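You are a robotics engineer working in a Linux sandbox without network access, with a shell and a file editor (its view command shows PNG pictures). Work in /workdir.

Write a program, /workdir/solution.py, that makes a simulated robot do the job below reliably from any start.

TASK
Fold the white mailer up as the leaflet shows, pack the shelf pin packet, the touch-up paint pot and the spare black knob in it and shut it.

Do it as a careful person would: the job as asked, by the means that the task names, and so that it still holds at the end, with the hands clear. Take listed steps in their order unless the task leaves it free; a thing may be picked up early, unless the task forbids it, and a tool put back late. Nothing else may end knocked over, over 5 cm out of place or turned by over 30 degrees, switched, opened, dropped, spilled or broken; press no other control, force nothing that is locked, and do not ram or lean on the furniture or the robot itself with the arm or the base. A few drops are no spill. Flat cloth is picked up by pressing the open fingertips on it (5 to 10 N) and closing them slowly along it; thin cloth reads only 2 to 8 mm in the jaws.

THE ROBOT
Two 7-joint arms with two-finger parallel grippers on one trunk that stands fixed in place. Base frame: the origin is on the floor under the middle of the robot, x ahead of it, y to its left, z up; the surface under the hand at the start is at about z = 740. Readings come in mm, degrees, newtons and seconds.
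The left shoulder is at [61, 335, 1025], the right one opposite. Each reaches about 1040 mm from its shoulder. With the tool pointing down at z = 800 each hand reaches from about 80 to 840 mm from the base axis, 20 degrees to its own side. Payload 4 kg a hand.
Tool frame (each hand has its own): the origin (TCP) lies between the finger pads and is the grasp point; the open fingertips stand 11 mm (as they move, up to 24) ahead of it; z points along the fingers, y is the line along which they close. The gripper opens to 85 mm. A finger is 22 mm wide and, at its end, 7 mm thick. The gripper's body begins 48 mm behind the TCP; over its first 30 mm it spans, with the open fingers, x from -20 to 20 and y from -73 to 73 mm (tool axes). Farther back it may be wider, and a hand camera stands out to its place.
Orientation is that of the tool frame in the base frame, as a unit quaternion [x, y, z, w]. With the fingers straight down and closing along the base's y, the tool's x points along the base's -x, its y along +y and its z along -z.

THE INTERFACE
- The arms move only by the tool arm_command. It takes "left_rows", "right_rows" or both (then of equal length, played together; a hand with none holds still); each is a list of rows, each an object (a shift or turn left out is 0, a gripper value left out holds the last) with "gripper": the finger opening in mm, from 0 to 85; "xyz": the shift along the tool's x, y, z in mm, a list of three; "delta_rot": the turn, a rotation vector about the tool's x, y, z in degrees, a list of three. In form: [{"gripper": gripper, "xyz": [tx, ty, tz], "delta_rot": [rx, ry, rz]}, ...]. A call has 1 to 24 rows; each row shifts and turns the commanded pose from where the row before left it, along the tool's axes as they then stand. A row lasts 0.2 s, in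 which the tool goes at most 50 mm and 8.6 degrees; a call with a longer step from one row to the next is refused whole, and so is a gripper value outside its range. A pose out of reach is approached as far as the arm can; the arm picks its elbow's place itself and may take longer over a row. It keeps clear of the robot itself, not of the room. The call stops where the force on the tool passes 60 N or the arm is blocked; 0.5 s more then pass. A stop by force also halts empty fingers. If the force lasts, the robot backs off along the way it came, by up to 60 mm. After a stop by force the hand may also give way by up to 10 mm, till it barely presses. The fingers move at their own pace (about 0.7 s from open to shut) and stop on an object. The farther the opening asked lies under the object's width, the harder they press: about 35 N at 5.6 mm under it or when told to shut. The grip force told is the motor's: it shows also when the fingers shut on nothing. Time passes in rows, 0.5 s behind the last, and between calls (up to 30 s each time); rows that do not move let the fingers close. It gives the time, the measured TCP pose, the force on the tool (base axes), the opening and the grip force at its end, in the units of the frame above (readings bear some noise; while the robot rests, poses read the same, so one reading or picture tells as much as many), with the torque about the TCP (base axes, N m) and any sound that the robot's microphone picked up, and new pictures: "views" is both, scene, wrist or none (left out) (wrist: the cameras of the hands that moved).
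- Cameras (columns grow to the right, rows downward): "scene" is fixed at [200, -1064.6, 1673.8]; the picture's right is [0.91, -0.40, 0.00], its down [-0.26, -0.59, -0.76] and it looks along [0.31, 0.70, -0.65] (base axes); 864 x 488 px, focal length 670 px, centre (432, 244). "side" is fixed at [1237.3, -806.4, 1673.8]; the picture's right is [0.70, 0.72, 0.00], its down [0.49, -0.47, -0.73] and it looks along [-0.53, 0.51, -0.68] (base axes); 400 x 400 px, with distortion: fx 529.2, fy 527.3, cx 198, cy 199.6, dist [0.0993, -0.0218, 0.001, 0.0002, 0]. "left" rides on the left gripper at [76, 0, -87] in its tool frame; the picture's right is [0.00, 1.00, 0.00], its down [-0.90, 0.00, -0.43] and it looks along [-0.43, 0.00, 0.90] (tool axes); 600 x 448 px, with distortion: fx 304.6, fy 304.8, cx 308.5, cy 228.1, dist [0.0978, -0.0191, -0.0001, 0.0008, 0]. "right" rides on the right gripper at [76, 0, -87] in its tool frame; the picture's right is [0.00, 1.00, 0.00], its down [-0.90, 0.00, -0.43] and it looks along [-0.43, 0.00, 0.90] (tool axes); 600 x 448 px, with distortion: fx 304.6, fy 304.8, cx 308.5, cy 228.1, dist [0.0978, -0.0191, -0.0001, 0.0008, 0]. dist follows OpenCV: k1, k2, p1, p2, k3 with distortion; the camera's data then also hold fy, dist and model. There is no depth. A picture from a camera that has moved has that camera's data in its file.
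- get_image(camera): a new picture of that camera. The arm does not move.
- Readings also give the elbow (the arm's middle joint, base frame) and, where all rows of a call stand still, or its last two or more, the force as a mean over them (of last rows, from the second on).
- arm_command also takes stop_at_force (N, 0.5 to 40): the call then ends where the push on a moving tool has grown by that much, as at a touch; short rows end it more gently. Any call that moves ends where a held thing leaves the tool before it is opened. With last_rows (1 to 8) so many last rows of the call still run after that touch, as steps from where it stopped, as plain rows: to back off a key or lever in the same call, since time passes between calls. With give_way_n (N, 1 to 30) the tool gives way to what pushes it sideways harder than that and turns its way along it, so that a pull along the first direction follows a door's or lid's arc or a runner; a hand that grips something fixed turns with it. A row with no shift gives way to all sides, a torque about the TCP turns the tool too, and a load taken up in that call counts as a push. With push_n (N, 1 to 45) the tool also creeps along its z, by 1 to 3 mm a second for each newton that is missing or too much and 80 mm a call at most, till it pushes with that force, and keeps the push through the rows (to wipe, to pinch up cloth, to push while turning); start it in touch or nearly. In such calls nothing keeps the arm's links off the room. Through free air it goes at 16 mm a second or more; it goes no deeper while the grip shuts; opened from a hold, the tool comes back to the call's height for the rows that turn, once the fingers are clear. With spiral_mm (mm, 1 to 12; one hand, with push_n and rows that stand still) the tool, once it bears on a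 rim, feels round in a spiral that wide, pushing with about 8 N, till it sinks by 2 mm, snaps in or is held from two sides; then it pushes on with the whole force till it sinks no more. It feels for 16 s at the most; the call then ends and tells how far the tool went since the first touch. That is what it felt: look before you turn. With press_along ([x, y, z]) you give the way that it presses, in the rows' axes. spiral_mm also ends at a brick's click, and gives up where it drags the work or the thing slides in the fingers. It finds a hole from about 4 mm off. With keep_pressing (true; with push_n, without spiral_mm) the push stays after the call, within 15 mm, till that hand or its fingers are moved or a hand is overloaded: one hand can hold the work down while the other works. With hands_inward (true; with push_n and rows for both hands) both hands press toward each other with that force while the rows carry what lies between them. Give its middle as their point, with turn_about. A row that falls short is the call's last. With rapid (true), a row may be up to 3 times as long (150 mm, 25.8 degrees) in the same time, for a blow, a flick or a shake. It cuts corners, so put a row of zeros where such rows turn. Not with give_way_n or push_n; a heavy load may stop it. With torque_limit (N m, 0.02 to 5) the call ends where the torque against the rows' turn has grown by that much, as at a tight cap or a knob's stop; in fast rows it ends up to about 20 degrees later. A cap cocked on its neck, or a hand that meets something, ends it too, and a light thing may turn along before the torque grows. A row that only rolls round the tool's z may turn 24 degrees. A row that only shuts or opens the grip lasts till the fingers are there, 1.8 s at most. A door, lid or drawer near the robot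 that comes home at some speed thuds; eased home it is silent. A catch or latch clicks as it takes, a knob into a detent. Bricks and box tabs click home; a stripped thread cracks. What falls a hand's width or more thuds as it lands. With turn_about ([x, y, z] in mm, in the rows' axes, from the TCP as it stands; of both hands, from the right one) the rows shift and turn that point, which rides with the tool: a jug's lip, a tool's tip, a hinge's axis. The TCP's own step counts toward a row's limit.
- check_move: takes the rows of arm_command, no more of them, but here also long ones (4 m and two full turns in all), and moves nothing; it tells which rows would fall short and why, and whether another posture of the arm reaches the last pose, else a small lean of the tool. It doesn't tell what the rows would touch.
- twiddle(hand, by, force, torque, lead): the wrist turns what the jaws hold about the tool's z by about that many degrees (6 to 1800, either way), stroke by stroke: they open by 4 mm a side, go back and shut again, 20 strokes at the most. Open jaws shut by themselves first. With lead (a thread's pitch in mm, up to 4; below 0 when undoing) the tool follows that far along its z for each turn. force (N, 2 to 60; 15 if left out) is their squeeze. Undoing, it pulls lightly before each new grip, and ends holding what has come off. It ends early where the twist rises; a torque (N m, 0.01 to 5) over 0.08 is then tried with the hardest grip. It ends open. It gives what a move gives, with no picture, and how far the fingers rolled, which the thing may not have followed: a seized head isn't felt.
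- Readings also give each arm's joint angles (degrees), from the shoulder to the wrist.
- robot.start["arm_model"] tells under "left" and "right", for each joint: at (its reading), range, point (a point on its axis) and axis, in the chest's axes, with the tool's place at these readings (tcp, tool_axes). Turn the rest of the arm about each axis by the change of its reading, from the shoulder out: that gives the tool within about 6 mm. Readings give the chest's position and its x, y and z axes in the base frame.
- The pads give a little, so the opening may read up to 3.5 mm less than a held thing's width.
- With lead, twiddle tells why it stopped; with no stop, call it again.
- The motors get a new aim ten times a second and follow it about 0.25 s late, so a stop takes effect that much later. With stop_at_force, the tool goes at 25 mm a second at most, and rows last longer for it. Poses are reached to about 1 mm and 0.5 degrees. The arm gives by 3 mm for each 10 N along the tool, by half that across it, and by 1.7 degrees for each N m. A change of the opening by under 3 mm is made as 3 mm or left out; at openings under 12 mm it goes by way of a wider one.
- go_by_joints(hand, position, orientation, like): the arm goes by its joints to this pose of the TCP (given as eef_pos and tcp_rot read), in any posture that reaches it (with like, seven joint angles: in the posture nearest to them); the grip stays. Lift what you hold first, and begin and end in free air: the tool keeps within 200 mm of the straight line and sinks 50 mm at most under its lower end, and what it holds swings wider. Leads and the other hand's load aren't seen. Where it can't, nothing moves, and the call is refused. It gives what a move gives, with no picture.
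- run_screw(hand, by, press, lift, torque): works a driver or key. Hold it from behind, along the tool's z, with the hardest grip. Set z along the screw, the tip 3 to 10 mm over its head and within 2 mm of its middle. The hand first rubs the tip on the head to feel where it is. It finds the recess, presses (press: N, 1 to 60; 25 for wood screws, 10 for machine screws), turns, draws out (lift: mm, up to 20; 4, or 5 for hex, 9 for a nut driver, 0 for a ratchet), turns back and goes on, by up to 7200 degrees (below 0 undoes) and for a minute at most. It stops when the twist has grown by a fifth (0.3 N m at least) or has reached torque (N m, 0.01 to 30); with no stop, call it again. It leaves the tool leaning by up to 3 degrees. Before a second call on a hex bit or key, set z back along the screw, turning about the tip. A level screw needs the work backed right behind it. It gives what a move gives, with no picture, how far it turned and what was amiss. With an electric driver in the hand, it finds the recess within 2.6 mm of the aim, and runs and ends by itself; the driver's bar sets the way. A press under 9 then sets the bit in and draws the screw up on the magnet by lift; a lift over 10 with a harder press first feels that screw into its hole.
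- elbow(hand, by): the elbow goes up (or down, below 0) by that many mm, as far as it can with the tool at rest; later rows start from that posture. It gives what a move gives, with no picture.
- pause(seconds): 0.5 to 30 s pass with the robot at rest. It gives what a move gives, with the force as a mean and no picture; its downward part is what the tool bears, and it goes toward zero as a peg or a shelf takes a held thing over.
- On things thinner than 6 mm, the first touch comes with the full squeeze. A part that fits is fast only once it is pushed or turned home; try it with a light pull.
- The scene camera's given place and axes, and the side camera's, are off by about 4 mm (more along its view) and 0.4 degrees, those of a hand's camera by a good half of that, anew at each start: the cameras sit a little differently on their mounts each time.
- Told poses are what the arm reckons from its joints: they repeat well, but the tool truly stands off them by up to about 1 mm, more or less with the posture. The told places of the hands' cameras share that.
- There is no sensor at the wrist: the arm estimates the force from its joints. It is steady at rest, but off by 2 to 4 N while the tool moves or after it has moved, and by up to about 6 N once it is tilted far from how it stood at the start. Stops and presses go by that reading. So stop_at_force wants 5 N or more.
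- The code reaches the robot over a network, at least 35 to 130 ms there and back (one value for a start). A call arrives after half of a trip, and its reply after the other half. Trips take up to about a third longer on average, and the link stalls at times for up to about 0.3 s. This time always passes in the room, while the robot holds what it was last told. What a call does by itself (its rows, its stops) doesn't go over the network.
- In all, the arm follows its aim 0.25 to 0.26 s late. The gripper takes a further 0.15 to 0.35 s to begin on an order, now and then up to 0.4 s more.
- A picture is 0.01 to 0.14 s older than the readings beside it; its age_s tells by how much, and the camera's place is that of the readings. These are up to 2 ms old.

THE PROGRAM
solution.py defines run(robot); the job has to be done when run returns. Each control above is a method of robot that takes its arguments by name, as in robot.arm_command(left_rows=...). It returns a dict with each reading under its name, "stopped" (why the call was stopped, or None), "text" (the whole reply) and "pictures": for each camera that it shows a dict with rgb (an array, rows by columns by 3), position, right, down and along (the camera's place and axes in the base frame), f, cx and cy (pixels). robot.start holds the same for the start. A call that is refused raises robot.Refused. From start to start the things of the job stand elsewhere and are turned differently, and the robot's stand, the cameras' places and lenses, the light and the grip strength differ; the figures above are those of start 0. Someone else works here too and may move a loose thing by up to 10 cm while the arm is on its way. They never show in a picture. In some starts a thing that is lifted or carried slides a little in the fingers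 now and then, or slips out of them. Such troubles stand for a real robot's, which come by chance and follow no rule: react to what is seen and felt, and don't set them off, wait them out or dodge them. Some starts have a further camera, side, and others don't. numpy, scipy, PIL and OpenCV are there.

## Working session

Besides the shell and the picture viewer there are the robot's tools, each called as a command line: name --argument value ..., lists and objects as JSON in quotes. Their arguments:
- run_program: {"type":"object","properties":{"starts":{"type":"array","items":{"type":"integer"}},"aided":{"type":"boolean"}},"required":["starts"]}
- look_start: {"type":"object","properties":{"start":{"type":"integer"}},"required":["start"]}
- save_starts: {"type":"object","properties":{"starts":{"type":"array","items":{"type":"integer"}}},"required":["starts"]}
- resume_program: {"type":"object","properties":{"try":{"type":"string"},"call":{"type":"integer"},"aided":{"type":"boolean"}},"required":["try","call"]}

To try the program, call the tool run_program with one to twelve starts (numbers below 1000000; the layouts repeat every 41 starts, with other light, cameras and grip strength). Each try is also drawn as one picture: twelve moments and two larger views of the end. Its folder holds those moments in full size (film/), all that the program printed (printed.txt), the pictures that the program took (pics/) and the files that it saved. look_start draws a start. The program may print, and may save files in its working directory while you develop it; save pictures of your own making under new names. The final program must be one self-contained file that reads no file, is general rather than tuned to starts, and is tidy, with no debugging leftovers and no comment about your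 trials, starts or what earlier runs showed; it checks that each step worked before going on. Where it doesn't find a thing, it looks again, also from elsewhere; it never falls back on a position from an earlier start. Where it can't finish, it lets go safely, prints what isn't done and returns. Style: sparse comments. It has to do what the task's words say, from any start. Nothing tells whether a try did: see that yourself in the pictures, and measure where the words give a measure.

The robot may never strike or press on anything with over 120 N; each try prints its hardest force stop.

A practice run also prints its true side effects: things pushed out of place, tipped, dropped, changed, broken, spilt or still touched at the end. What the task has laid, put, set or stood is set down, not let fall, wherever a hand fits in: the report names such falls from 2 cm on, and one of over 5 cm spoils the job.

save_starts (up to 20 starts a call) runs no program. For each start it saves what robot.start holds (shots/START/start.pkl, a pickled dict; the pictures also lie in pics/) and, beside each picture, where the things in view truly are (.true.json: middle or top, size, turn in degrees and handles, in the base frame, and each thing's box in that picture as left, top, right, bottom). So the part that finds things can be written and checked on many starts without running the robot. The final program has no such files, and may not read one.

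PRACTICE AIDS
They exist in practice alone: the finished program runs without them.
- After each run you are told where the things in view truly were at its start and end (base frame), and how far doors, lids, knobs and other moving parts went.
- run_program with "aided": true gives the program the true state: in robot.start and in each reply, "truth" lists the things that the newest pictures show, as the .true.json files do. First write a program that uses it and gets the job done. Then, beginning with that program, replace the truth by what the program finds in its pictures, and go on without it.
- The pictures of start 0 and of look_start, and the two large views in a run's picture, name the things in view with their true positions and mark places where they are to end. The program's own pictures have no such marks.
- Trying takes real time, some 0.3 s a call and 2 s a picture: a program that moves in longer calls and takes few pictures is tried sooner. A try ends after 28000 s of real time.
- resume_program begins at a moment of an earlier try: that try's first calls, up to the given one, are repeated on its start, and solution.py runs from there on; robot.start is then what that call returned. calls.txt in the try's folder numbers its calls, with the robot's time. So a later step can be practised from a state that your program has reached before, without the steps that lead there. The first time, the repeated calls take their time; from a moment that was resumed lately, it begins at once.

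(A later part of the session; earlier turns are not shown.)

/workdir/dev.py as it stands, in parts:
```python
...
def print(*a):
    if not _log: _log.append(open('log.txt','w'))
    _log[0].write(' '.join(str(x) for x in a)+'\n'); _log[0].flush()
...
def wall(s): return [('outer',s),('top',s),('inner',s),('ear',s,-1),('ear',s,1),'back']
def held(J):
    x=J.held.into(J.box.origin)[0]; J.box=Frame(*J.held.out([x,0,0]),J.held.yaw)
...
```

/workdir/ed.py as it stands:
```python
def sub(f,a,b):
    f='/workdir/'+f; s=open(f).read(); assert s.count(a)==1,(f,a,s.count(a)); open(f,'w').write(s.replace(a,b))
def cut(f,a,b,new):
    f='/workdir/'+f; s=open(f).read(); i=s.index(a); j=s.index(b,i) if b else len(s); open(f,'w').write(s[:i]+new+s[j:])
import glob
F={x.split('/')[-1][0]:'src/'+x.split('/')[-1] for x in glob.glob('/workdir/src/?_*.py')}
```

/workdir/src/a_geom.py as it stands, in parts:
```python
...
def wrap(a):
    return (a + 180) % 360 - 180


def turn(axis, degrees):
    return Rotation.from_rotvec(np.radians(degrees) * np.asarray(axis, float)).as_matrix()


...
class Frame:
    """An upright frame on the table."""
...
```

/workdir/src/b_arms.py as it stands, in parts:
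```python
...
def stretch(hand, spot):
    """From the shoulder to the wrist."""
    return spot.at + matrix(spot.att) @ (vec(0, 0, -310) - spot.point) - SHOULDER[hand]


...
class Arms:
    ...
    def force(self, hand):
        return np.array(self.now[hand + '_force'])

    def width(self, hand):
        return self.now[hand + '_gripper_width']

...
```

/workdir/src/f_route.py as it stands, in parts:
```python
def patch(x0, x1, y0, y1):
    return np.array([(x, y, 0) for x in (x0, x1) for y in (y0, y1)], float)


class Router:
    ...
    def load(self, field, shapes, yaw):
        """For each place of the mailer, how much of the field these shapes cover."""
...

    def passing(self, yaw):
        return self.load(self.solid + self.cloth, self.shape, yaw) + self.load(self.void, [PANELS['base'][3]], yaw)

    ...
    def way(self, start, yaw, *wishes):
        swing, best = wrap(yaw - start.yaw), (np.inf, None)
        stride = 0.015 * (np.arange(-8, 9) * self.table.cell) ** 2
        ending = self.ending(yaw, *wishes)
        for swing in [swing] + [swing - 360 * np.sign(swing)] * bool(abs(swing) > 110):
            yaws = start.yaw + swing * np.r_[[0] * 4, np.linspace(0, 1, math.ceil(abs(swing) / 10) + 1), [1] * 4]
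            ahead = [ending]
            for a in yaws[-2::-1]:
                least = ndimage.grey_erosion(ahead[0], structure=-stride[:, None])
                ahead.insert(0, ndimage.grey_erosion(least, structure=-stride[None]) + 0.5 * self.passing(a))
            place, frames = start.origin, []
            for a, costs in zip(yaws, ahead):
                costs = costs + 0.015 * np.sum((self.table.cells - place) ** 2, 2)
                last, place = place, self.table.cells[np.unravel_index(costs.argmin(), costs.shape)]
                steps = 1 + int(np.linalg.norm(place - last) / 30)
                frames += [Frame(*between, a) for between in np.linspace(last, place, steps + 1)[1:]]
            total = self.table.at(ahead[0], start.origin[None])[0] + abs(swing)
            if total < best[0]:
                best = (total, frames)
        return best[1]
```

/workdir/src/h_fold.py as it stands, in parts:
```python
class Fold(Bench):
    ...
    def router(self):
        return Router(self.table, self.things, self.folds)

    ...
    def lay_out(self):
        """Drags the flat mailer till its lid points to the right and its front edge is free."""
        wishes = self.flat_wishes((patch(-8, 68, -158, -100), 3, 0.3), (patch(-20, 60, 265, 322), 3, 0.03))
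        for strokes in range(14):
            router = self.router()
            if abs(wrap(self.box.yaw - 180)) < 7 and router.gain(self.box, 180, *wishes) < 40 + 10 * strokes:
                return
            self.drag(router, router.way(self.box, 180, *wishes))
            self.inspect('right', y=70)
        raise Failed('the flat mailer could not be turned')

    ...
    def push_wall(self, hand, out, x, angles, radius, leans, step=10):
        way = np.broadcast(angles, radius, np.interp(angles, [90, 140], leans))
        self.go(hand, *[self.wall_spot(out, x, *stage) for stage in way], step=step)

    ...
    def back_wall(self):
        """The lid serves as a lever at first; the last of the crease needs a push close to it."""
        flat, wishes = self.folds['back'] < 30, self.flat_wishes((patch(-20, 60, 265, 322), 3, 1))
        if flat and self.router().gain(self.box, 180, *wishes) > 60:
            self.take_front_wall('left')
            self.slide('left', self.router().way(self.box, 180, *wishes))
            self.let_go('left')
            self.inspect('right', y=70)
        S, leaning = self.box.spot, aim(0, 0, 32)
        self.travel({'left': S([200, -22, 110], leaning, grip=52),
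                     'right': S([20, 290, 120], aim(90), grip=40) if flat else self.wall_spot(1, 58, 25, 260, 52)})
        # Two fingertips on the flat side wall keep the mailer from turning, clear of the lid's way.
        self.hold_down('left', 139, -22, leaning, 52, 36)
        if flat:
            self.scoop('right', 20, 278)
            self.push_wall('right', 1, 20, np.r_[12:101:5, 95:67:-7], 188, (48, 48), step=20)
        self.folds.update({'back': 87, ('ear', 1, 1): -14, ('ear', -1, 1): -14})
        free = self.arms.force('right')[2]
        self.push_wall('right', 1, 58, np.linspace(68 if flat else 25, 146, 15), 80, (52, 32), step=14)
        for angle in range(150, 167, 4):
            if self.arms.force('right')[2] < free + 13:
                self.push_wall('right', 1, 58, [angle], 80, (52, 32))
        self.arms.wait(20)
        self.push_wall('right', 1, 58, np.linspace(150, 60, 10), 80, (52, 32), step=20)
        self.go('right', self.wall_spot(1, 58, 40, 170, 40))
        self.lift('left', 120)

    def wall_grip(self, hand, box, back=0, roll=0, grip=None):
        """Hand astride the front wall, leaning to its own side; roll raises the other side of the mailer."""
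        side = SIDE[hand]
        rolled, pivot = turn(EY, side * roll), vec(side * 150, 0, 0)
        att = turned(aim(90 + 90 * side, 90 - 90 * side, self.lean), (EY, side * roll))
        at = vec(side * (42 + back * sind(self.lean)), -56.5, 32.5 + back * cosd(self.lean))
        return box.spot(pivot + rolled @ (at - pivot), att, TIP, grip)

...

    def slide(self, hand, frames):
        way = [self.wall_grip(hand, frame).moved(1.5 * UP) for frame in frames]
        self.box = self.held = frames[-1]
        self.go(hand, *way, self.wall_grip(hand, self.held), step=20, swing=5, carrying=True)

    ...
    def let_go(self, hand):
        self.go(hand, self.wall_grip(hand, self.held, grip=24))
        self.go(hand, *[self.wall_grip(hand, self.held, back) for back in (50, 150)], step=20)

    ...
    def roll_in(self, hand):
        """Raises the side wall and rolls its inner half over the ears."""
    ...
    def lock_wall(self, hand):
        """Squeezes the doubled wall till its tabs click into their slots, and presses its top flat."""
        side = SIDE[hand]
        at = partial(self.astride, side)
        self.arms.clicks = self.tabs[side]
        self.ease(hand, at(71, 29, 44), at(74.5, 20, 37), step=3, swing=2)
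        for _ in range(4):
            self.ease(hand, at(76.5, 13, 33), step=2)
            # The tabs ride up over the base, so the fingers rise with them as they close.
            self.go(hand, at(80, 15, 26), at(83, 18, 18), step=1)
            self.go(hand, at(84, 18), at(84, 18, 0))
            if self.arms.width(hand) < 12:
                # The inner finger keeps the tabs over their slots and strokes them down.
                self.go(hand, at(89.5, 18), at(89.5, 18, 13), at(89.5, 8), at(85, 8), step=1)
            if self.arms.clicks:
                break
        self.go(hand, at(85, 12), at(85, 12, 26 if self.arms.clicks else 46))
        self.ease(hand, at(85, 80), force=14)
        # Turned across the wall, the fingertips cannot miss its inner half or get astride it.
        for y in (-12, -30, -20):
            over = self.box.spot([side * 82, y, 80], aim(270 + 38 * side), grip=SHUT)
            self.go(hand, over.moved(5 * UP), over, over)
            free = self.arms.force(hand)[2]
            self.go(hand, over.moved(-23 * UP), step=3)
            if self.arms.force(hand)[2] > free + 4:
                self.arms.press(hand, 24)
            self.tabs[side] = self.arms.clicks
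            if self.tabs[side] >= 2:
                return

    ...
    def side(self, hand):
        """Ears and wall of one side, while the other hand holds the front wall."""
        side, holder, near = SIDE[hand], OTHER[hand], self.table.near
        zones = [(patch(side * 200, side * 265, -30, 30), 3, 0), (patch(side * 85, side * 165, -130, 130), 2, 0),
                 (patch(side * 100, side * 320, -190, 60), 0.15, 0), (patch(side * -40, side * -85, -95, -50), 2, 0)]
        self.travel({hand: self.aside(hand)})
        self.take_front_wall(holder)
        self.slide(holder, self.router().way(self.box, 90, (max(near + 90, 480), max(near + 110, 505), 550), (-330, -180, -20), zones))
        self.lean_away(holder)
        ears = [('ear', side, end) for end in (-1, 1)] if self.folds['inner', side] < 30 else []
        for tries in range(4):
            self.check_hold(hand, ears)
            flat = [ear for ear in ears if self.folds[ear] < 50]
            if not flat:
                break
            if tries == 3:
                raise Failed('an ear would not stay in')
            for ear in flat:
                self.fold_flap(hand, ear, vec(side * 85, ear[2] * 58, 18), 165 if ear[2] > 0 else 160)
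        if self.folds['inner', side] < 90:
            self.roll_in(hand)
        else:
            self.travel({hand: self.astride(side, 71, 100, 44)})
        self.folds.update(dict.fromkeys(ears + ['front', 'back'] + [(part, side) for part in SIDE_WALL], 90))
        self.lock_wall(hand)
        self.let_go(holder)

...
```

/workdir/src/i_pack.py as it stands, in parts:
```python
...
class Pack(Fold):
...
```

resume_program --try "106_start14" --call 424 --aided true

```text
start 14: the program ran to its end; ended at 1082 s after 47 calls; force stops 0; side effects: none; picture: runs/110_start14/film.png
truly, at the start (base frame, mm): white mailer middle [483.0, -175.0, 741.0], turned -66.0 degrees; shelf pin packet middle [672.0, 40.0, 750.0], turned 98.0 degrees; white mailer inside top [486.0, -173.0, 743.0], turned -66.0 degrees; touch-up paint pot middle [540.0, 87.0, 755.0], turned -138.0 degrees; spare black knob middle [471.0, 123.0, 752.0], turned -49.0 degrees; white mailer right inner wall middle [557.0, -342.0, 741.0], turned to 0.0 degrees (shut 90.0, open 0.0); white mailer right wall top middle [544.0, -313.0, 741.0], turned to 0.0 degrees (shut 90.0, open 0.0); white mailer right outer wall middle [531.0, -283.0, 741.0], turned to -0.0 degrees (shut 90.0, open 0.0); white mailer right front ear middle [450.0, -309.0, 741.0], turned to -0.0 degrees (shut 90.0, open 0.0); white mailer right back ear middle [605.0, -241.0, 741.0], turned to 0.0 degrees (shut 90.0, open 0.0); white mailer front wall middle [404.0, -209.0, 741.0], turned to 0.0 degrees (shut 90.0, open 0.0); white mailer right lid wing middle [679.0, -196.0, 741.0], turned to 0.0 degrees (shut 90.0, open 0.0); white mailer back wall middle [562.0, -140.0, 741.0], turned to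 -0.0 degrees (shut 90.0, open 0.0); white mailer left lid wing middle [600.0, -15.0, 741.0], turned to 0.0 degrees (shut 90.0, open 0.0); white mailer left inner wall middle [409.0, -7.0, 741.0], turned to 0.0 degrees (shut 90.0, open 0.0); white mailer left back ear middle [516.0, -40.0, 741.0], turned to 0.0 degrees (shut 90.0, open 0.0)
truly, at the end (base frame, mm): white mailer middle [472.0, -75.0, 741.0], turned -180.0 degrees; shelf pin packet middle [469.0, -102.0, 753.0], turned 0.0 degrees; white mailer inside top [472.0, -79.0, 743.0], turned -180.0 degrees; touch-up paint pot middle [496.0, -54.0, 758.0], turned -153.0 degrees; spare black knob middle [442.0, -55.0, 755.0], turned -49.0 degrees; white mailer back wall middle [472.0, -131.0, 771.0], turned to 91.1 degrees (shut 90.0, open 0.0); white mailer lid middle [472.0, -75.0, 798.0], turned to 91.3 degrees (shut 90.0, open 0.0); white mailer left back ear middle [557.0, -106.0, 769.0], turned to 89.5 degrees (shut 90.0, open 0.0); white mailer right back ear middle [387.0, -106.0, 769.0], turned to 89.5 degrees (shut 90.0, open 0.0); white mailer left lid wing middle [547.0, -75.0, 777.0], turned to 97.2 degrees (shut 90.0, open 0.0); white mailer right lid wing middle [397.0, -75.0, 777.0], turned to 95.1 degrees (shut 90.0, open 0.0); white mailer left inner wall middle [554.0, -75.0, 773.0], turned to 98.7 degrees (shut 90.0, open 0.0); white mailer right inner wall middle [391.0, -75.0, 771.0], turned to 86.6 degrees (shut 90.0, open 0.0); white mailer left wall top middle [557.0, -75.0, 801.0], turned to 80.5 degrees (shut 90.0, open 0.0); white mailer right wall top middle [387.0, -75.0, 800.0], turned to 92.7 degrees (shut 90.0, open 0.0); white mailer left outer wall middle [561.0, -75.0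, 771.0], turned to 89.6 degrees (shut 90.0, open 0.0)
truly, parts that move: white mailer right inner wall turns from 90 (shut) to 0 (open) degrees: 0 at the start, 0 to 86.6 on the way, 86.6 at the end; white mailer right wall top turns from 90 (shut) to 0 (open) degrees: 0 at the start, 0 to 92.8 on the way, 92.7 at the end; white mailer right outer wall turns from 90 (shut) to 0 (open) degrees: -0 at the start, -0 to 89.5 on the way, 89.5 at the end; white mailer right front ear turns from 90 (shut) to 0 (open) degrees: -0 at the start, -0 to -0 on the way, -0 at the end; white mailer right back ear turns from 90 (shut) to 0 (open) degrees: 0 at the start, 0 to 89.5 on the way, 89.5 at the end; white mailer front wall turns from 90 (shut) to 0 (open) degrees: 0 at the start, 0 to 89.8 on the way, 89.3 at the end; white mailer right lid wing turns from 90 (shut) to 0 (open) degrees: 0 at the start, 0 to 95.1 on the way, 95.1 at the end; white mailer back wall turns from 90 (shut) to 0 (open) degrees: -0 at the start, -0 to 91.3 on the way, 91.1 at the end
```

```bash
cd /workdir && ./L
```

```text
  S#438 47 pt [ -0.9  43.2 197.1] F [ 1. -1.  0.] box [-0.4  4.   1. ] 0  lid=4 tuck=42
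  S#440 47 pt [ -1.1  28.4 189.8] F [-0. -3.  0.] box [-0.4  4.   1. ] 0  lid=9 tuck=42
  S#442 47 pt [ -0.8   4.6 176.5] F [-0. -1.  0.] box [-0.4  4.   1. ] 0  lid=18 tuck=49
  S#444 47 pt [ -1.1 -20.9 153.4] F [-0. -3.  3.] box [-0.4  4.   1. ] 0  lid=31 tuck=62
  S#446 47 pt [ -1.6 -38.3 126.1] F [-0. -1.  2.] box [-1.4  6.   1. ] 0  lid=46 tuck=70
  S#448 49 pt [ -1.7 -39.1 100.9] F [ 0. -6.  3.] box [-1.4  7.   1. ] 0  lid=55 tuck=96 front=90
  S#450 49 pt [ -1.9 -36.1  91.2] F [-2. -8.  3.] box [-1.4  7.   1. ] 0  lid=60 tuck=112 front=90
  S#452 49 pt [ -1.8 -38.3  82.6] F [-1. -6.  2.] box [-1.4  7.   1. ] 0  lid=65 tuck=113 front=90
  S#454 49 pt [ -2.1 -41.2  75.4] F [-1. -5.  2.] box [-1.4  7.   1. ] 0  lid=69 tuck=109 front=90
  S#456 49 pt [ -1.9 -44.8  69.1] F [-1. -3.  2.] box [-1.4  7.   1. ] 0  lid=72 tuck=102 front=90
  S#458 50 pt [ -1.7 -56.4  64.7] F [-0.  0.  3.] box [-0.4 -1.   1. ] 0  lid=76 tuck=100 front=90
  S#460 51 pt [ -1.5 -41.4 106.1] F [-2. -1. -1.] box [-0.4 -1.   1. ] 0  lid=76 tuck=100 front=90
  S#462 51 pt [ -1.7 -41.7 146. ] F [-1. -0. -0.] box [-0.4 -1.   1. ] 0  lid=76 tuck=100 front=90
  S#464 52 pt [ -0.7 -39.2 111.4] F [ 0.  0. -1.] box [-0.4 -1.   1. ] 0  lid=76 tuck=100 front=90
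  S#466 53 pt [ -0.9 -39.2  58.5] F [-1. -2.  1.] box [-0.4 -1.   1. ] 0  lid=91 tuck=88 front=89
  S#469 55 pt [ -1.3 -39.2  97.4] F [-1. -0. -0.] box [-0.4 -1.   1. ] 0  lid=91 tuck=88 front=89
  S#471 55 pt [ -0.9 -39.5 197.9] F [ 1. -3. -1.] box [-0.4 -1.   1. ] 0  lid=91 tuck=88 front=89
```

```bash
cd /workdir && cat >> dev.py <<'E'
def locking(J,hand):
    held(J); side=SIDE[hand]; J.roll_in(hand); J.folds.update(dict.fromkeys([('ear',side,1),('ear',side,-1),'front','back']+wall(side)[:3],90)); J.lock_wall(hand); J.let_go(OTHER[hand])
E
./D "dev.trace2(('lock_wall',),dev.wall(-1)[:3],('scene',)); dev.part(robot,'106_start14/state_170',lambda J:dev.locking(J,'right'))"
```

```text
(no output)
```

resume_program --try "106_start14" --call 170 --aided true

```text
start 14: the program ran to its end; ended at 509 s after 45 calls; force stops 0; side effects: spares box flap is still touched; spares box left dust is still touched; picture: runs/111_start14/film.png
truly, at the start (base frame, mm): white mailer middle [483.0, -175.0, 741.0], turned -66.0 degrees; shelf pin packet middle [672.0, 40.0, 750.0], turned 98.0 degrees; white mailer inside top [486.0, -173.0, 743.0], turned -66.0 degrees; touch-up paint pot middle [540.0, 87.0, 755.0], turned -138.0 degrees; spare black knob middle [471.0, 123.0, 752.0], turned -49.0 degrees; white mailer right inner wall middle [557.0, -342.0, 741.0], turned to 0.0 degrees (shut 90.0, open 0.0); white mailer right wall top middle [544.0, -313.0, 741.0], turned to 0.0 degrees (shut 90.0, open 0.0); white mailer right outer wall middle [531.0, -283.0, 741.0], turned to -0.0 degrees (shut 90.0, open 0.0); white mailer right front ear middle [450.0, -309.0, 741.0], turned to -0.0 degrees (shut 90.0, open 0.0); white mailer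 right back ear middle [605.0, -241.0, 741.0], turned to 0.0 degrees (shut 90.0, open 0.0); white mailer front wall middle [404.0, -209.0, 741.0], turned to 0.0 degrees (shut 90.0, open 0.0); white mailer right lid wing middle [679.0, -196.0, 741.0], turned to 0.0 degrees (shut 90.0, open 0.0); white mailer back wall middle [562.0, -140.0, 741.0], turned to -0.0 degrees (shut 90.0, open 0.0); white mailer left lid wing middle [600.0, -15.0, 741.0], turned to 0.0 degrees (shut 90.0, open 0.0); white mailer left inner wall middle [409.0, -7.0, 741.0], turned to 0.0 degrees (shut 90.0, open 0.0); white mailer left back ear middle [516.0, -40.0, 741.0], turned to 0.0 degrees (shut 90.0, open 0.0)
truly, at the end (base frame, mm): white mailer middle [504.0, -156.0, 743.0], turned 89.0 degrees; shelf pin packet middle [672.0, 40.0, 750.0], turned 98.0 degrees; white mailer inside top [500.0, -156.0, 744.0], turned 89.0 degrees; touch-up paint pot middle [540.0, 87.0, 755.0], turned -138.0 degrees; spare black knob middle [471.0, 123.0, 752.0], turned -49.0 degrees; white mailer left lid wing middle [467.0, -254.0, 856.0], turned to -4.9 degrees (shut 90.0, open 0.0); white mailer left wall top middle [503.0, -241.0, 802.0], turned to 80.6 degrees (shut 90.0, open 0.0); white mailer left inner wall middle [503.0, -237.0, 774.0], turned to 98.6 degrees (shut 90.0, open 0.0); white mailer left outer wall middle [503.0, -244.0, 772.0], turned to 89.6 degrees (shut 90.0, open 0.0); white mailer left front ear middle [534.0, -242.0, 770.0], turned to 89.5 degrees (shut 90.0, open 0.0); white mailer left back ear middle [472.0, -240.0, 771.0], turned to 89.5 degrees (shut 90.0, open 0.0); white mailer lid middle [471.0, -155.0, 854.0], turned to 18.8 degrees (shut 90.0, open 0.0);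 white mailer right lid wing middle [474.0, -56.0, 855.0], turned to 0.4 degrees (shut 90.0, open 0.0); white mailer tuck flap middle [500.0, -156.0, 929.0], turned to 1.1 degrees (shut 90.0, open 0.0); white mailer front wall middle [561.0, -157.0, 771.0], turned to 90.5 degrees (shut 90.0, open 0.0); white mailer back wall middle [449.0, -155.0, 774.0], turned to 91.3 degrees (shut 90.0, open 0.0)
truly, parts that move: white mailer right inner wall turns from 90 (shut) to 0 (open) degrees: 0 at the start, -0.1 to 1.6 on the way, 1.6 at the end; white mailer right wall top turns from 90 (shut) to 0 (open) degrees: 0 at the start, -0.1 to 2.7 on the way, 1.2 at the end; white mailer right outer wall turns from 90 (shut) to 0 (open) degrees: -0 at the start, -0.6 to 5 on the way, 0.7 at the end; white mailer right front ear turns from 90 (shut) to 0 (open) degrees: -0 at the start, -24.5 to 0.6 on the way, -10.5 at the end; white mailer right back ear turns from 90 (shut) to 0 (open) degrees: 0 at the start, -32.6 to 0.6 on the way, -15.7 at the end; white mailer front wall turns from 90 (shut) to 0 (open) degrees: 0 at the start, 0 to 145.2 on the way, 90.5 at the end; white mailer right lid wing turns from 90 (shut) to 0 (open) degrees: 0 at the start, 0 to 0.8 on the way, 0.4 at the end; white mailer back wall turns from 90 (shut) to 0 (open) degrees: -0 at the start, -0.1 to 149.2 on the way, 91.3 at the end
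```

```bash
cd /workdir && ./L; sed -n 190,208p runs/106_start14/calls.txt | tr '\n' ';'
```

```text
 T#193 lock_w 275 r[-72.7   0.3  20.6] F[ 1 -1  2] w36.7 box [4 0 2] 0  o-=90 t-=93 i-=56
 T#195 lock_w 277 r[-74.8   0.5  13.1] F[ 1 -2  2] w33.1 box [4 0 2] 0  o-=90 t-=95 i-=62
 T#198 lock_w 279 r[-81.   -0.1  17.9] F[8 0 1] w19.1 box [ 1 -1  1] 1  o-=89 t-=80 i-=88
 T#200 lock_w 280 r[-83.5  -0.3  19.2] F[4 1 2] w9.8 box [ 2 -1  1] 1  o-=90 t-=70 i-=110
   note #201 lock_wall ['heard: click, click']
 T#202 lock_w 283 r[-85.9  -0.2   8.3] F[3 0 2] w13.7 box [ 2 -1  1] 1  o-=90 t-=80 i-=100
 T#204 lock_w 286 r[-87.5  -0.2  11.4] F[-1  0  0] w25.7 box [5 0 2] 0  o-=90 t-=80 i-=99
 T#206 lock_w 287 r[-87.    0.1  79.8] F[1 1 0] w25.7 box [5 0 1] 0  o-=90 t-=80 i-=99
 T#208 lock_w 291 r[-86.4 -12.3  80.8] F[-6  0  0] w3.5 box [7 0 7] -1 4 o-=90 t-=81 i-=99
 T#210 lock_w 293 r[-87.5 -16.7  65.4] F[-11  -4  16] w3.5 box [8 1 3] -1 1 o-=90 t-=81 i-=99
 T#213 lock_w 295 r[-84.  -12.4  84.7] F[-2 -1  0] w3.5 box [ 6 -1  4] 0 2 o-=90 t-=81 i-=99
190 475.4 s arm_command;191 479.4 s arm_command;192 481.3 s arm_command;193 482.6 s arm_command;194 486.6 s arm_command;195 487.4 s arm_command;196 488.7 s arm_command;197 493.8 s arm_command;198 495.2 s arm_command;199 499.3 s arm_command;200 501.2 s arm_command;201 503.3 s arm_command;202 505.5 s arm_command;203 507.2 s arm_command;204 509.2 s arm_command;205 511.5 s arm_command;206 513.2 s arm_command;207 516.6 s go_by_joints;208 519.6 s go_by_joints;
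```

```bash
cd /workdir && for d in runs/106*; do grep -h -B1 "stands.*back=" $d/log.txt | cut -c1-120; done
```

```text
#74 stands 564,-176,179 q0.93 front=89 | err [-0.  -0.6  0.2] fw=88 Lfe=-19 Rfe=-19
#107 stands 568,-164,-177 q0.98 back=88 | err [ 1.2 -0.3  0. ] bw=87 Lbe=-18 Rbe=-18
#85 stands 503,-29,180 q0.94 front=90 | err [ 2.8 -0.5 -0.4] fw=90 Lfe=-24 Rfe=-24
#114 stands 502,-26,-180 q0.98 back=87 | err [ 1.4  0.  -0.6] bw=87 Lbe=-12 Rbe=-12
#66 back_wall 516,-176,-180 q1.00 | err [0.6 0.  0.1] Rfe=-16
#98 stands 517,-175,-179 q0.99 back=89 | err [ 0.1 -1.  -0.1] bw=88 Lbe=-13 Rbe=-13
#104 back_wall 508,-85,-180 q0.93 | err [-0.  -2.1  0. ] 
#135 stands 506,-75,-178 q0.94 back=92 | err [ 0.3 -1.4 -0.3] bw=89 fw=83 Lbe=-16 lid=12 Rbe=-16
#98 stands 545,-75,-179 q0.94 front=89 | err [1.8 0.3 0.4] fw=89 Lfe=-21 Rfe=-21
#129 stands 545,-73,-178 q0.96 back=89 | err [ 1.3  0.3 -0.1] bw=88 Lbe=-13 Rbe=-13
#77 stands 497,-71,-180 q0.96 front=90 | err [0.4 0.5 0.1] fw=90 Lfe=-23 Rfe=-23
#109 stands 499,-66,-178 q0.90 back=92 | err [ 1.2 -0.8  0.4] bw=91 Lbe=-23 Rbe=-23
```

```bash
cd /workdir && ./D "dev.stepwise('push_wall',('back','lid','front'),('scene',)); dev.Router.gain=lambda *a:0; dev.part(robot,'106_start14/state_104',lambda J:J.back_wall())"
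```

```text
(no output)
```

resume_program --try "106_start14" --call 104 --aided true

```text
start 14: the program ran to its end; ended at 340 s after 117 calls; force stops 0; side effects: none; picture: runs/112_start14/film.png
truly, at the start (base frame, mm): white mailer middle [483.0, -175.0, 741.0], turned -66.0 degrees; shelf pin packet middle [672.0, 40.0, 750.0], turned 98.0 degrees; white mailer inside top [486.0, -173.0, 743.0], turned -66.0 degrees; touch-up paint pot middle [540.0, 87.0, 755.0], turned -138.0 degrees; spare black knob middle [471.0, 123.0, 752.0], turned -49.0 degrees; white mailer right inner wall middle [557.0, -342.0, 741.0], turned to 0.0 degrees (shut 90.0, open 0.0); white mailer right wall top middle [544.0, -313.0, 741.0], turned to 0.0 degrees (shut 90.0, open 0.0); white mailer right outer wall middle [531.0, -283.0, 741.0], turned to -0.0 degrees (shut 90.0, open 0.0); white mailer right front ear middle [450.0, -309.0, 741.0], turned to -0.0 degrees (shut 90.0, open 0.0); white mailer right back ear middle [605.0, -241.0, 741.0], turned to 0.0 degrees (shut 90.0, open 0.0); white mailer front wall middle [404.0, -209.0, 741.0], turned to 0.0 degrees (shut 90.0, open 0.0); white mailer right lid wing middle [679.0, -196.0, 741.0], turned to 0.0 degrees (shut 90.0, open 0.0); white mailer back wall middle [562.0, -140.0, 741.0], turned to -0.0 degrees (shut 90.0, open 0.0); white mailer left lid wing middle [600.0, -15.0, 741.0], turned to 0.0 degrees (shut 90.0, open 0.0); white mailer left inner wall middle [409.0, -7.0, 741.0], turned to 0.0 degrees (shut 90.0, open 0.0); white mailer left back ear middle [516.0, -40.0, 741.0], turned to 0.0 degrees (shut 90.0, open 0.0)
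truly, at the end (base frame, mm): white mailer middle [509.0, -84.0, 742.0], turned -178.0 degrees; shelf pin packet middle [672.0, 40.0, 750.0], turned 98.0 degrees; white mailer inside top [509.0, -88.0, 743.0], turned -178.0 degrees; touch-up paint pot middle [540.0, 87.0, 755.0], turned -138.0 degrees; spare black knob middle [471.0, 123.0, 752.0], turned -49.0 degrees; white mailer right lid wing middle [412.0, -142.0, 856.0], turned to 0.7 degrees (shut 90.0, open 0.0); white mailer right front ear middle [398.0, -24.0, 769.0], turned to -10.6 degrees (shut 90.0, open 0.0); white mailer right wall top middle [358.0, -88.0, 741.0], turned to -0.0 degrees (shut 90.0, open 0.0); white mailer right inner wall middle [326.0, -89.0, 742.0], turned to 0.2 degrees (shut 90.0, open 0.0); white mailer right outer wall middle [391.0, -87.0, 742.0], turned to -0.0 degrees (shut 90.0, open 0.0); white mailer right back ear middle [404.0, -154.0, 770.0], turned to -24.0 degrees (shut 90.0, open 0.0); white mailer lid middle [511.0, -140.0, 855.0], turned to 0.7 degrees (shut 90.0, open 0.0); white mailer tuck flap middle [511.0, -138.0, 936.0], turned to 0.9 degrees (shut 90.0, open 0.0); white mailer back wall middle [511.0, -140.0, 771.0], turned to 89.9 degrees (shut 90.0, open 0.0); white mailer front wall middle [508.0, -25.0, 771.0], turned to 84.9 degrees (shut 90.0, open 0.0); white mailer left lid wing middle [609.0, -137.0, 856.0], turned to 0.3 degrees (shut 90.0, open 0.0)
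truly, parts that move: white mailer right inner wall turns from 90 (shut) to 0 (open) degrees: 0 at the start, -0.1 to 0.2 on the way, 0.2 at the end; white mailer right wall top turns from 90 (shut) to 0 (open) degrees: 0 at the start, -0.1 to 2.5 on the way, -0 at the end; white mailer right outer wall turns from 90 (shut) to 0 (open) degrees: -0 at the start, -1.7 to 1.5 on the way, -0 at the end; white mailer right front ear turns from 90 (shut) to 0 (open) degrees: -0 at the start, -24.5 to 0.6 on the way, -10.6 at the end; white mailer right back ear turns from 90 (shut) to 0 (open) degrees: 0 at the start, -45.7 to 0.6 on the way, -24 at the end; white mailer front wall turns from 90 (shut) to 0 (open) degrees: 0 at the start, 0 to 145.2 on the way, 84.9 at the end; white mailer right lid wing turns from 90 (shut) to 0 (open) degrees: 0 at the start, 0 to 0.8 on the way, 0.7 at the end; white mailer back wall turns from 90 (shut) to 0 (open) degrees: -0 at the start, -0.1 to 152.4 on the way, 89.9 at the end
```

```bash
cd /workdir && ./L | cut -c1-130
```

```text
  S#119 104 pt [ 21.1 241.2  38.3] F [-1.  1. -1.] box [-1.  -4.1  2. ] 1  back=9 lid=8 front=86
  S#121 104 pt [ 20.7 236.8  54.9] F [ 1.  1. -1.] box [-1.  -4.1  2. ] 1  back=12 lid=10 front=86
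  S#123 104 pt [ 20.8 231.1  70. ] F [0. 1. 0.] box [-1.  -4.1  4. ] 1 1 back=14 lid=12 front=86
  S#125 104 pt [ 20.8 224.8  85.1] F [-1.  1. -1.] box [-1.  -4.1  5. ] 1 1 back=18 lid=12 front=86
  S#127 104 pt [ 21.  217.1  99.4] F [-0.  1. -2.] box [-1.  -4.1  5. ] 1 1 back=22 lid=13 front=86
  S#129 104 pt [ 20.9 208.1 112.4] F [ 0.  2. -2.] box [-1.  -4.1  4. ] 1 1 back=26 lid=13 front=86
  S#131 104 pt [ 20.4 197.2 126.1] F [-1.  2. -0.] box [-1.  -4.1  4. ] 1  back=32 lid=13 front=86
  S#133 104 pt [ 20.2 186.6 137.1] F [-1.  3.  0.] box [-1.  -4.1  3. ] 1  back=37 lid=12 front=86
  S#135 104 pt [ 20.7 173.8 148.4] F [-1.  4. -0.] box [-1.  -4.1  3. ] 1  back=42 lid=12 front=86
  S#137 104 pt [ 20.7 160.4 158.4] F [ 0.  1. -2.] box [-1.  -4.1  3. ] 1  back=47 lid=12 front=86
  S#139 104 pt [ 20.  146.6 166.4] F [ 0.  1. -1.] box [-1.  -4.1  2. ] 1  back=52 lid=12 front=86
  S#141 104 pt [ 20.4 132.1 173.3] F [ 0.  3. -1.] box [-1.  -4.1  2. ] 1  back=57 lid=12 front=86
  S#143 104 pt [ 20.  116.1 179.5] F [-1. -1.  2.] box [-1.  -4.1  2. ] 1  back=63 lid=12 front=86
  S#145 104 pt [ 20.3 100.7 184.2] F [-1.  2. -0.] box [-1.  -4.1  2. ] 1  back=68 lid=11 front=86
  S#147 104 pt [ 20.5  84.4 187.5] F [-1.  2. -0.] box [-1.  -4.1  2. ] 1  back=73 lid=11 front=86
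  S#149 104 pt [ 19.7  68.5 189.4] F [-1.  0.  0.] box [-1.  -4.1  2. ] 1  back=78 lid=11 front=86
  S#151 104 pt [ 20.4  52.2 189.9] F [-1.  2.  0.] box [-1.  -4.1  2. ] 1  back=83 lid=10 front=86
  S#153 104 pt [ 20.4  35.3 188.2] F [-1.  2. -0.] box [-1.  -4.1  2. ] 1  back=88 lid=10 front=86
  S#155 104 pt [ 19.9  42.2 188.7] F [-1.  2. -0.] box [-1.  -4.1  2. ] 1  back=88 lid=8 front=86
  S#157 104 pt [ 19.8  64.7 189. ] F [ 1.  1. -1.] box [-1.  -4.1  2. ] 1  back=82 lid=7 front=86
  S#159 104 pt [ 19.8  87.9 186.6] F [-2.  2.  0.] box [-1.  -4.1  2. ] 1  back=76 lid=6 front=86
  S#161 104 pt [ 19.2 109.5 181.1] F [-2. -0.  0.] box [-1.  -4.1  2. ] 1  back=69 lid=5 front=86
  S#163 104 pt [58.6 87.9 75. ] F [ 0.  1. -1.] box [-1.  -3.1  2. ] 1  back=66 lid=2 front=86
  S#165 104 pt [58.1 80.7 77.3] F [-1.  3. -0.] box [-1.  -3.1  2. ] 1  back=71 lid=2 front=86
  S#167 104 pt [57.9 73.  79.8] F [-0.  5. -0.] box [-1.  -3.1  2. ] 1  back=77 lid=2 front=86
  S#169 104 pt [58.1 65.  80.8] F [1. 4. 0.] box [-1.  -3.1  2. ] 1  back=82 lid=2 front=86
  S#171 104 pt [58.2 57.8 81. ] F [-1.  3. -0.] box [-1.  -3.1  2. ] 1  back=88 lid=2 front=86
  S#173 104 pt [57.8 50.  81. ] F [-1.  3. -1.] box [-1.  -3.1  2. ] 1  back=93 lid=2 front=86
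  S#175 104 pt [57.6 42.4 80.6] F [-1.  4.  0.] box [-1.  -3.1  2. ] 1  back=99 lid=2 front=86
  S#177 104 pt [57.9 34.6 79.3] F [0. 2. 0.] box [-1.  -3.1  2. ] 1  back=104 lid=2 front=86
  S#179 104 pt [58.1 27.  75.7] F [-0.  3.  1.] box [-1.  -3.1  2. ] 1  back=110 lid=2 front=86
  S#181 104 pt [57.9 19.8 72.7] F [-1.  2.  1.] box [-1.  -3.1  2. ] 1  back=116 lid=2 front=86
  S#183 104 pt [58.  13.2 68.5] F [1. 2. 1.] box [-1.  -3.1  2. ] 1  back=122 lid=2 front=86
  S#185 104 pt [57.8  6.5 64.5] F [-1.  2.  1.] box [-1.  -3.1  2. ] 1  back=127 lid=2 front=86
  S#187 104 pt [57.9  1.1 59.2] F [-0.  1.  2.] box [-1.  -3.1  2. ] 1  back=133 lid=2 front=86
  S#189 104 pt [57.7 -3.4 54.7] F [1. 4. 2.] box [-1.  -3.1  2. ] 1  back=137 lid=6 front=86
  S#191 104 pt [58.2 -6.8 50.5] F [3. 8. 8.] box [-1.  -3.1  2. ] 1  back=140 lid=8 front=86
  S#193 104 pt [58.1 -8.9 47.9] F [ 3. 10. 13.] box [-1.  -3.1  2. ] 1  back=143 lid=5 front=86
  S#195 104 pt [ 58.  -11.   45.5] F [ 4. 12. 20.] box [-1.  -3.1  1. ] 1  back=146 lid=4 front=86
  S#198 104 pt [ 58.  -12.7  42.9] F [2. 2. 2.] box [-1.  -4.1  2. ] 1  back=150 lid=0 front=85
  S#200 104 pt [58.  -4.4 53.9] F [ 0.  2. -0.] box [-1.  -4.1  2. ] 1  back=139 lid=1 front=85
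  S#202 104 pt [58.2  5.8 63.7] F [-0.  0.  1.] box [-1.  -4.1  2. ] 1  back=129 lid=1 front=85
  S#204 104 pt [58.3 17.9 70.9] F [2. 1. 0.] box [-1.  -4.1  2. ] 1  back=118 lid=1 front=85
  S#206 104 pt [57.9 30.7 77.4] F [-0.  2. -1.] box [-1.  -4.1  2. ] 1  back=108 lid=1 front=85
  S#208 104 pt [57.4 43.9 80.1] F [-1.  0.  2.] box [-1.  -4.1  2. ] 1  back=98 lid=1 front=85
  S#210 104 pt [58.2 57.1 81.2] F [-1. -1. -1.] box [-1.  -4.1  2. ] 1  back=92 lid=1 front=85
  S#212 104 pt [57.5 71.2 79.5] F [-0. -1. -1.] box [-1.  -3.1  2. ] 1  back=92 lid=1 front=85
  S#214 104 pt [57.8 85.  75.8] F [-0. -0. -1.] box [-1.  -3.1  2. ] 1  back=92 lid=1 front=85
  S#216 104 pt [58.4 98.  69.8] F [-1. -0.  0.] box [-1.  -3.1  2. ] 1  back=92 lid=1 front=85
```

```bash
cd /workdir && ./R - <<'E'
from ed import *
sub(F['h'],"np.r_[12:101:5, 95:67:-7], 188, (48, 48), step=20)","np.r_[12:101:5, 95:67:-7], 188, (48, 48), step=7)")
sub(F['h'],"""        self.push_wall('right', 1, 58, np.linspace(68 if flat else 25, 146, 15), 80, (52, 32), step=14)
        for angle in range(150, 167, 4):
            if self.arms.force('right')[2] < free + 13:
                self.push_wall('right', 1, 58, [angle], 80, (52, 32))
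""","""        self.push_wall('right', 1, 58, np.linspace(68 if flat else 25, 134, 13), 80, (52, 32), step=5)
        for angle in range(138, 167, 4):
            if angle < 150 or self.arms.force('right')[2] < free + 13:
                self.push_wall('right', 1, 58, [angle], 80, (52, 32), step=2)
""")
sub(F['h'],"for y in (-12, -30, -20):","for y in (-26, -12, -34):")
sub(F['h'],"""    def slide(self, hand, frames):
""","""    def slide(self, hand, yaw, wishes):
        wrist = stretch(hand, self.wall_grip(hand, Frame(0, 0, 0, 0))) + SHOULDER[hand]
        frames = self.router().way(self.box, yaw, wishes, (SHOULDER[hand], wrist))
""")
sub(F['h'],"self.slide('left', self.router().way(self.box, 180, *wishes))","self.slide('left', 180, wishes)")
sub(F['h'],"self.slide(holder, self.router().way(self.box, 90, (max(near + 90, 480), max(near + 110, 505), 550), (-330, -180, -20), zones))",
 "self.slide(holder, 90, ((max(near + 90, 480), max(near + 110, 505), 550), (-330, -180, -20), zones))")
sub(F['h'],"router.way(self.box, 180, *wishes)","router.way(self.box, 180, wishes)")
sub(F['h'],"router.gain(self.box, 180, *wishes)","router.gain(self.box, 180, wishes)")
sub(F['h'],"self.router().gain(self.box, 180, *wishes)","self.router().gain(self.box, 180, wishes)")
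sub(F['i'],"self.router().way(self.box, 180, *wishes)","self.router().way(self.box, 180, wishes)")
cut(F['f'],"    def passing(self, yaw):","            place, frames = start.origin","""    def passing(self, yaw, arm=None):
        \"\"\"arm: the shoulder, and the wrist in the mailer's frame, of a hand that holds it.\"\"\"
        cost = self.load(self.solid + self.cloth, self.shape, yaw) + self.load(self.void, [PANELS['base'][3]], yaw)
        if arm:
            length = np.linalg.norm(self.table.cells + turn(UP, yaw) @ arm[1] - arm[0], axis=2)
            cost += np.clip(length - (REACH + 15), 0, None) ** 2
        return cost

    def ending(self, yaw, xs, ys, zones):
        \"\"\"xs and ys: least, best and most. zones: patches the hands need, with weights for things and cloth.\"\"\"
        cells = self.table.cells
        arm = np.linalg.norm((cells + 85 * EY - SHOULDER['left'])[..., :2], axis=2)
        cost = 2 * self.passing(yaw) + 0.5 * np.clip(arm - (REACH - 20), 0, None) ** 2
        for values, (least, best, most) in zip(np.moveaxis(cells, -1, 0), (xs, ys)):
            cost += 0.002 * (values - best) ** 2 + 0.5 * (values - np.clip(values, least, most)) ** 2
        for zone, solid, cloth in zones:
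            cost += self.load(solid * self.solid + cloth * np.clip(8 - self.table.cloth, 0, 20), [zone], yaw)
        return cost

    def gain(self, start, yaw, wishes):
        \"\"\"How much better the best place is than the present one.\"\"\"
        return self.table.at(self.ending(start.yaw, *wishes), start.origin[None])[0] - self.ending(yaw, *wishes).min()

    def way(self, start, yaw, wishes, arm=None):
        swing, best = wrap(yaw - start.yaw), (np.inf, None)
        stride = 0.015 * (np.arange(-8, 9) * self.table.cell) ** 2
        ending = self.ending(yaw, *wishes)
        for swing in [swing] + [swing - 360 * np.sign(swing)] * bool(abs(swing) > 110):
            yaws = start.yaw + swing * np.r_[[0] * 4, np.linspace(0, 1, math.ceil(abs(swing) / 10) + 1), [1] * 4]
            ahead = [ending]
            for a in yaws[-2::-1]:
                least = ndimage.grey_erosion(ahead[0], structure=-stride[:, None])
                ahead.insert(0, ndimage.grey_erosion(least, structure=-stride[None]) + 0.5 * self.passing(a, arm))
""")
E
cat >> dev.py <<'E'
_hv=Pack.hover
def _h(self,name):
    was=self.things.get(name); r=_hv(self,name); d=np.linalg.norm(self.things[name].origin-was.origin) if was else 999
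    if d>8: print('   MOVED',name,round(d),self.things[name].origin[:2])
    return r
Pack.hover=_h
_sd=Pack.set_down
def _d(self,place,bearing,up):
    w=self.arms.width('left'); name=self.load[0].name; _sd(self,place,bearing,up)
    if up!=73: print('   set aside',name)
Pack.set_down=_d
E
cat > tmp/t20.py <<'E'
import dev,pickle
from dev import *
class R: pass
S=pickle.load(open('runs/106_start13/state_098.pkl','rb'))
J=Job.__new__(Job); J.__dict__.update(S); J.lean=15
side=-1; near=J.table.near
zones = [(patch(side * 200, side * 265, -30, 30), 3, 0), (patch(side * 85, side * 165, -130, 130), 2, 0),
                 (patch(side * 100, side * 320, -190, 60), 0.15, 0), (patch(side * -40, side * -85, -95, -50), 2, 0)]
w=((max(near + 90, 480), max(near + 110, 505), 550), (-330, -180, -20), zones)
wrist = stretch('left', J.wall_grip('left', Frame(0, 0, 0, 0))) + SHOULDER['left']
import builtins
for arm in (None,(SHOULDER['left'],wrist)):
    r=J.router()
    builtins.print([(int(f.origin[0]),int(f.origin[1]),int(f.yaw),int(np.linalg.norm(stretch('left',J.wall_grip('left',f)))),int(J.table.at(r.passing(f.yaw),f.origin[None])[0])) for f in r.way(J.box,90,w,arm)])
E
./R tmp/t20.py
```

```text
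[(516, -188, 180, 574, 0), (516, -200, 180, 584, 0), (520, -212, 180, 596, 0), (520, -224, 180, 606, 0), (520, -236, 180, 616, 0), (520, -248, 171, 615, 0), (524, -260, 162, 620, 0), (532, -272, 153, 631, 0), (540, -284, 144, 647, 0), (548, -296, 135, 666, 0), (556, -304, 126, 687, 0), (556, -304, 117, 700, 0), (560, -300, 108, 716, 0), (564, -296, 99, 734, 0), (560, -284, 90, 744, 0), (556, -272, 90, 733, 0), (552, -260, 90, 722, 0), (548, -248, 90, 711, 0), (544, -236, 90, 701, 2)]
[(516, -184, 180, 571, 0), (516, -196, 180, 581, 0), (516, -208, 180, 591, 0), (520, -220, 180, 603, 0), (520, -232, 180, 613, 0), (520, -244, 171, 612, 0), (528, -256, 162, 619, 0), (536, -268, 153, 631, 0), (552, -280, 144, 651, 0), (568, -292, 135, 677, 3), (580, -288, 126, 692, 0), (592, -280, 117, 709, 0), (600, -256, 108, 716, 5), (580, -244, 99, 713, 0), (564, -232, 90, 714, 0), (560, -232, 90, 711, 0), (556, -232, 90, 708, 0), (552, -232, 90, 704, 0), (548, -232, 90, 701, 2)]
```

```bash
cd /workdir && ./D; OMP_NUM_THREADS=1 ./R fake.py 2>&1 | grep -v settles | tail -5
```

```text
  8 s9 j7 left pick/travel [  60.8   49.4    6.2   50.2   -8.4   42.8 -174.2] 0
```

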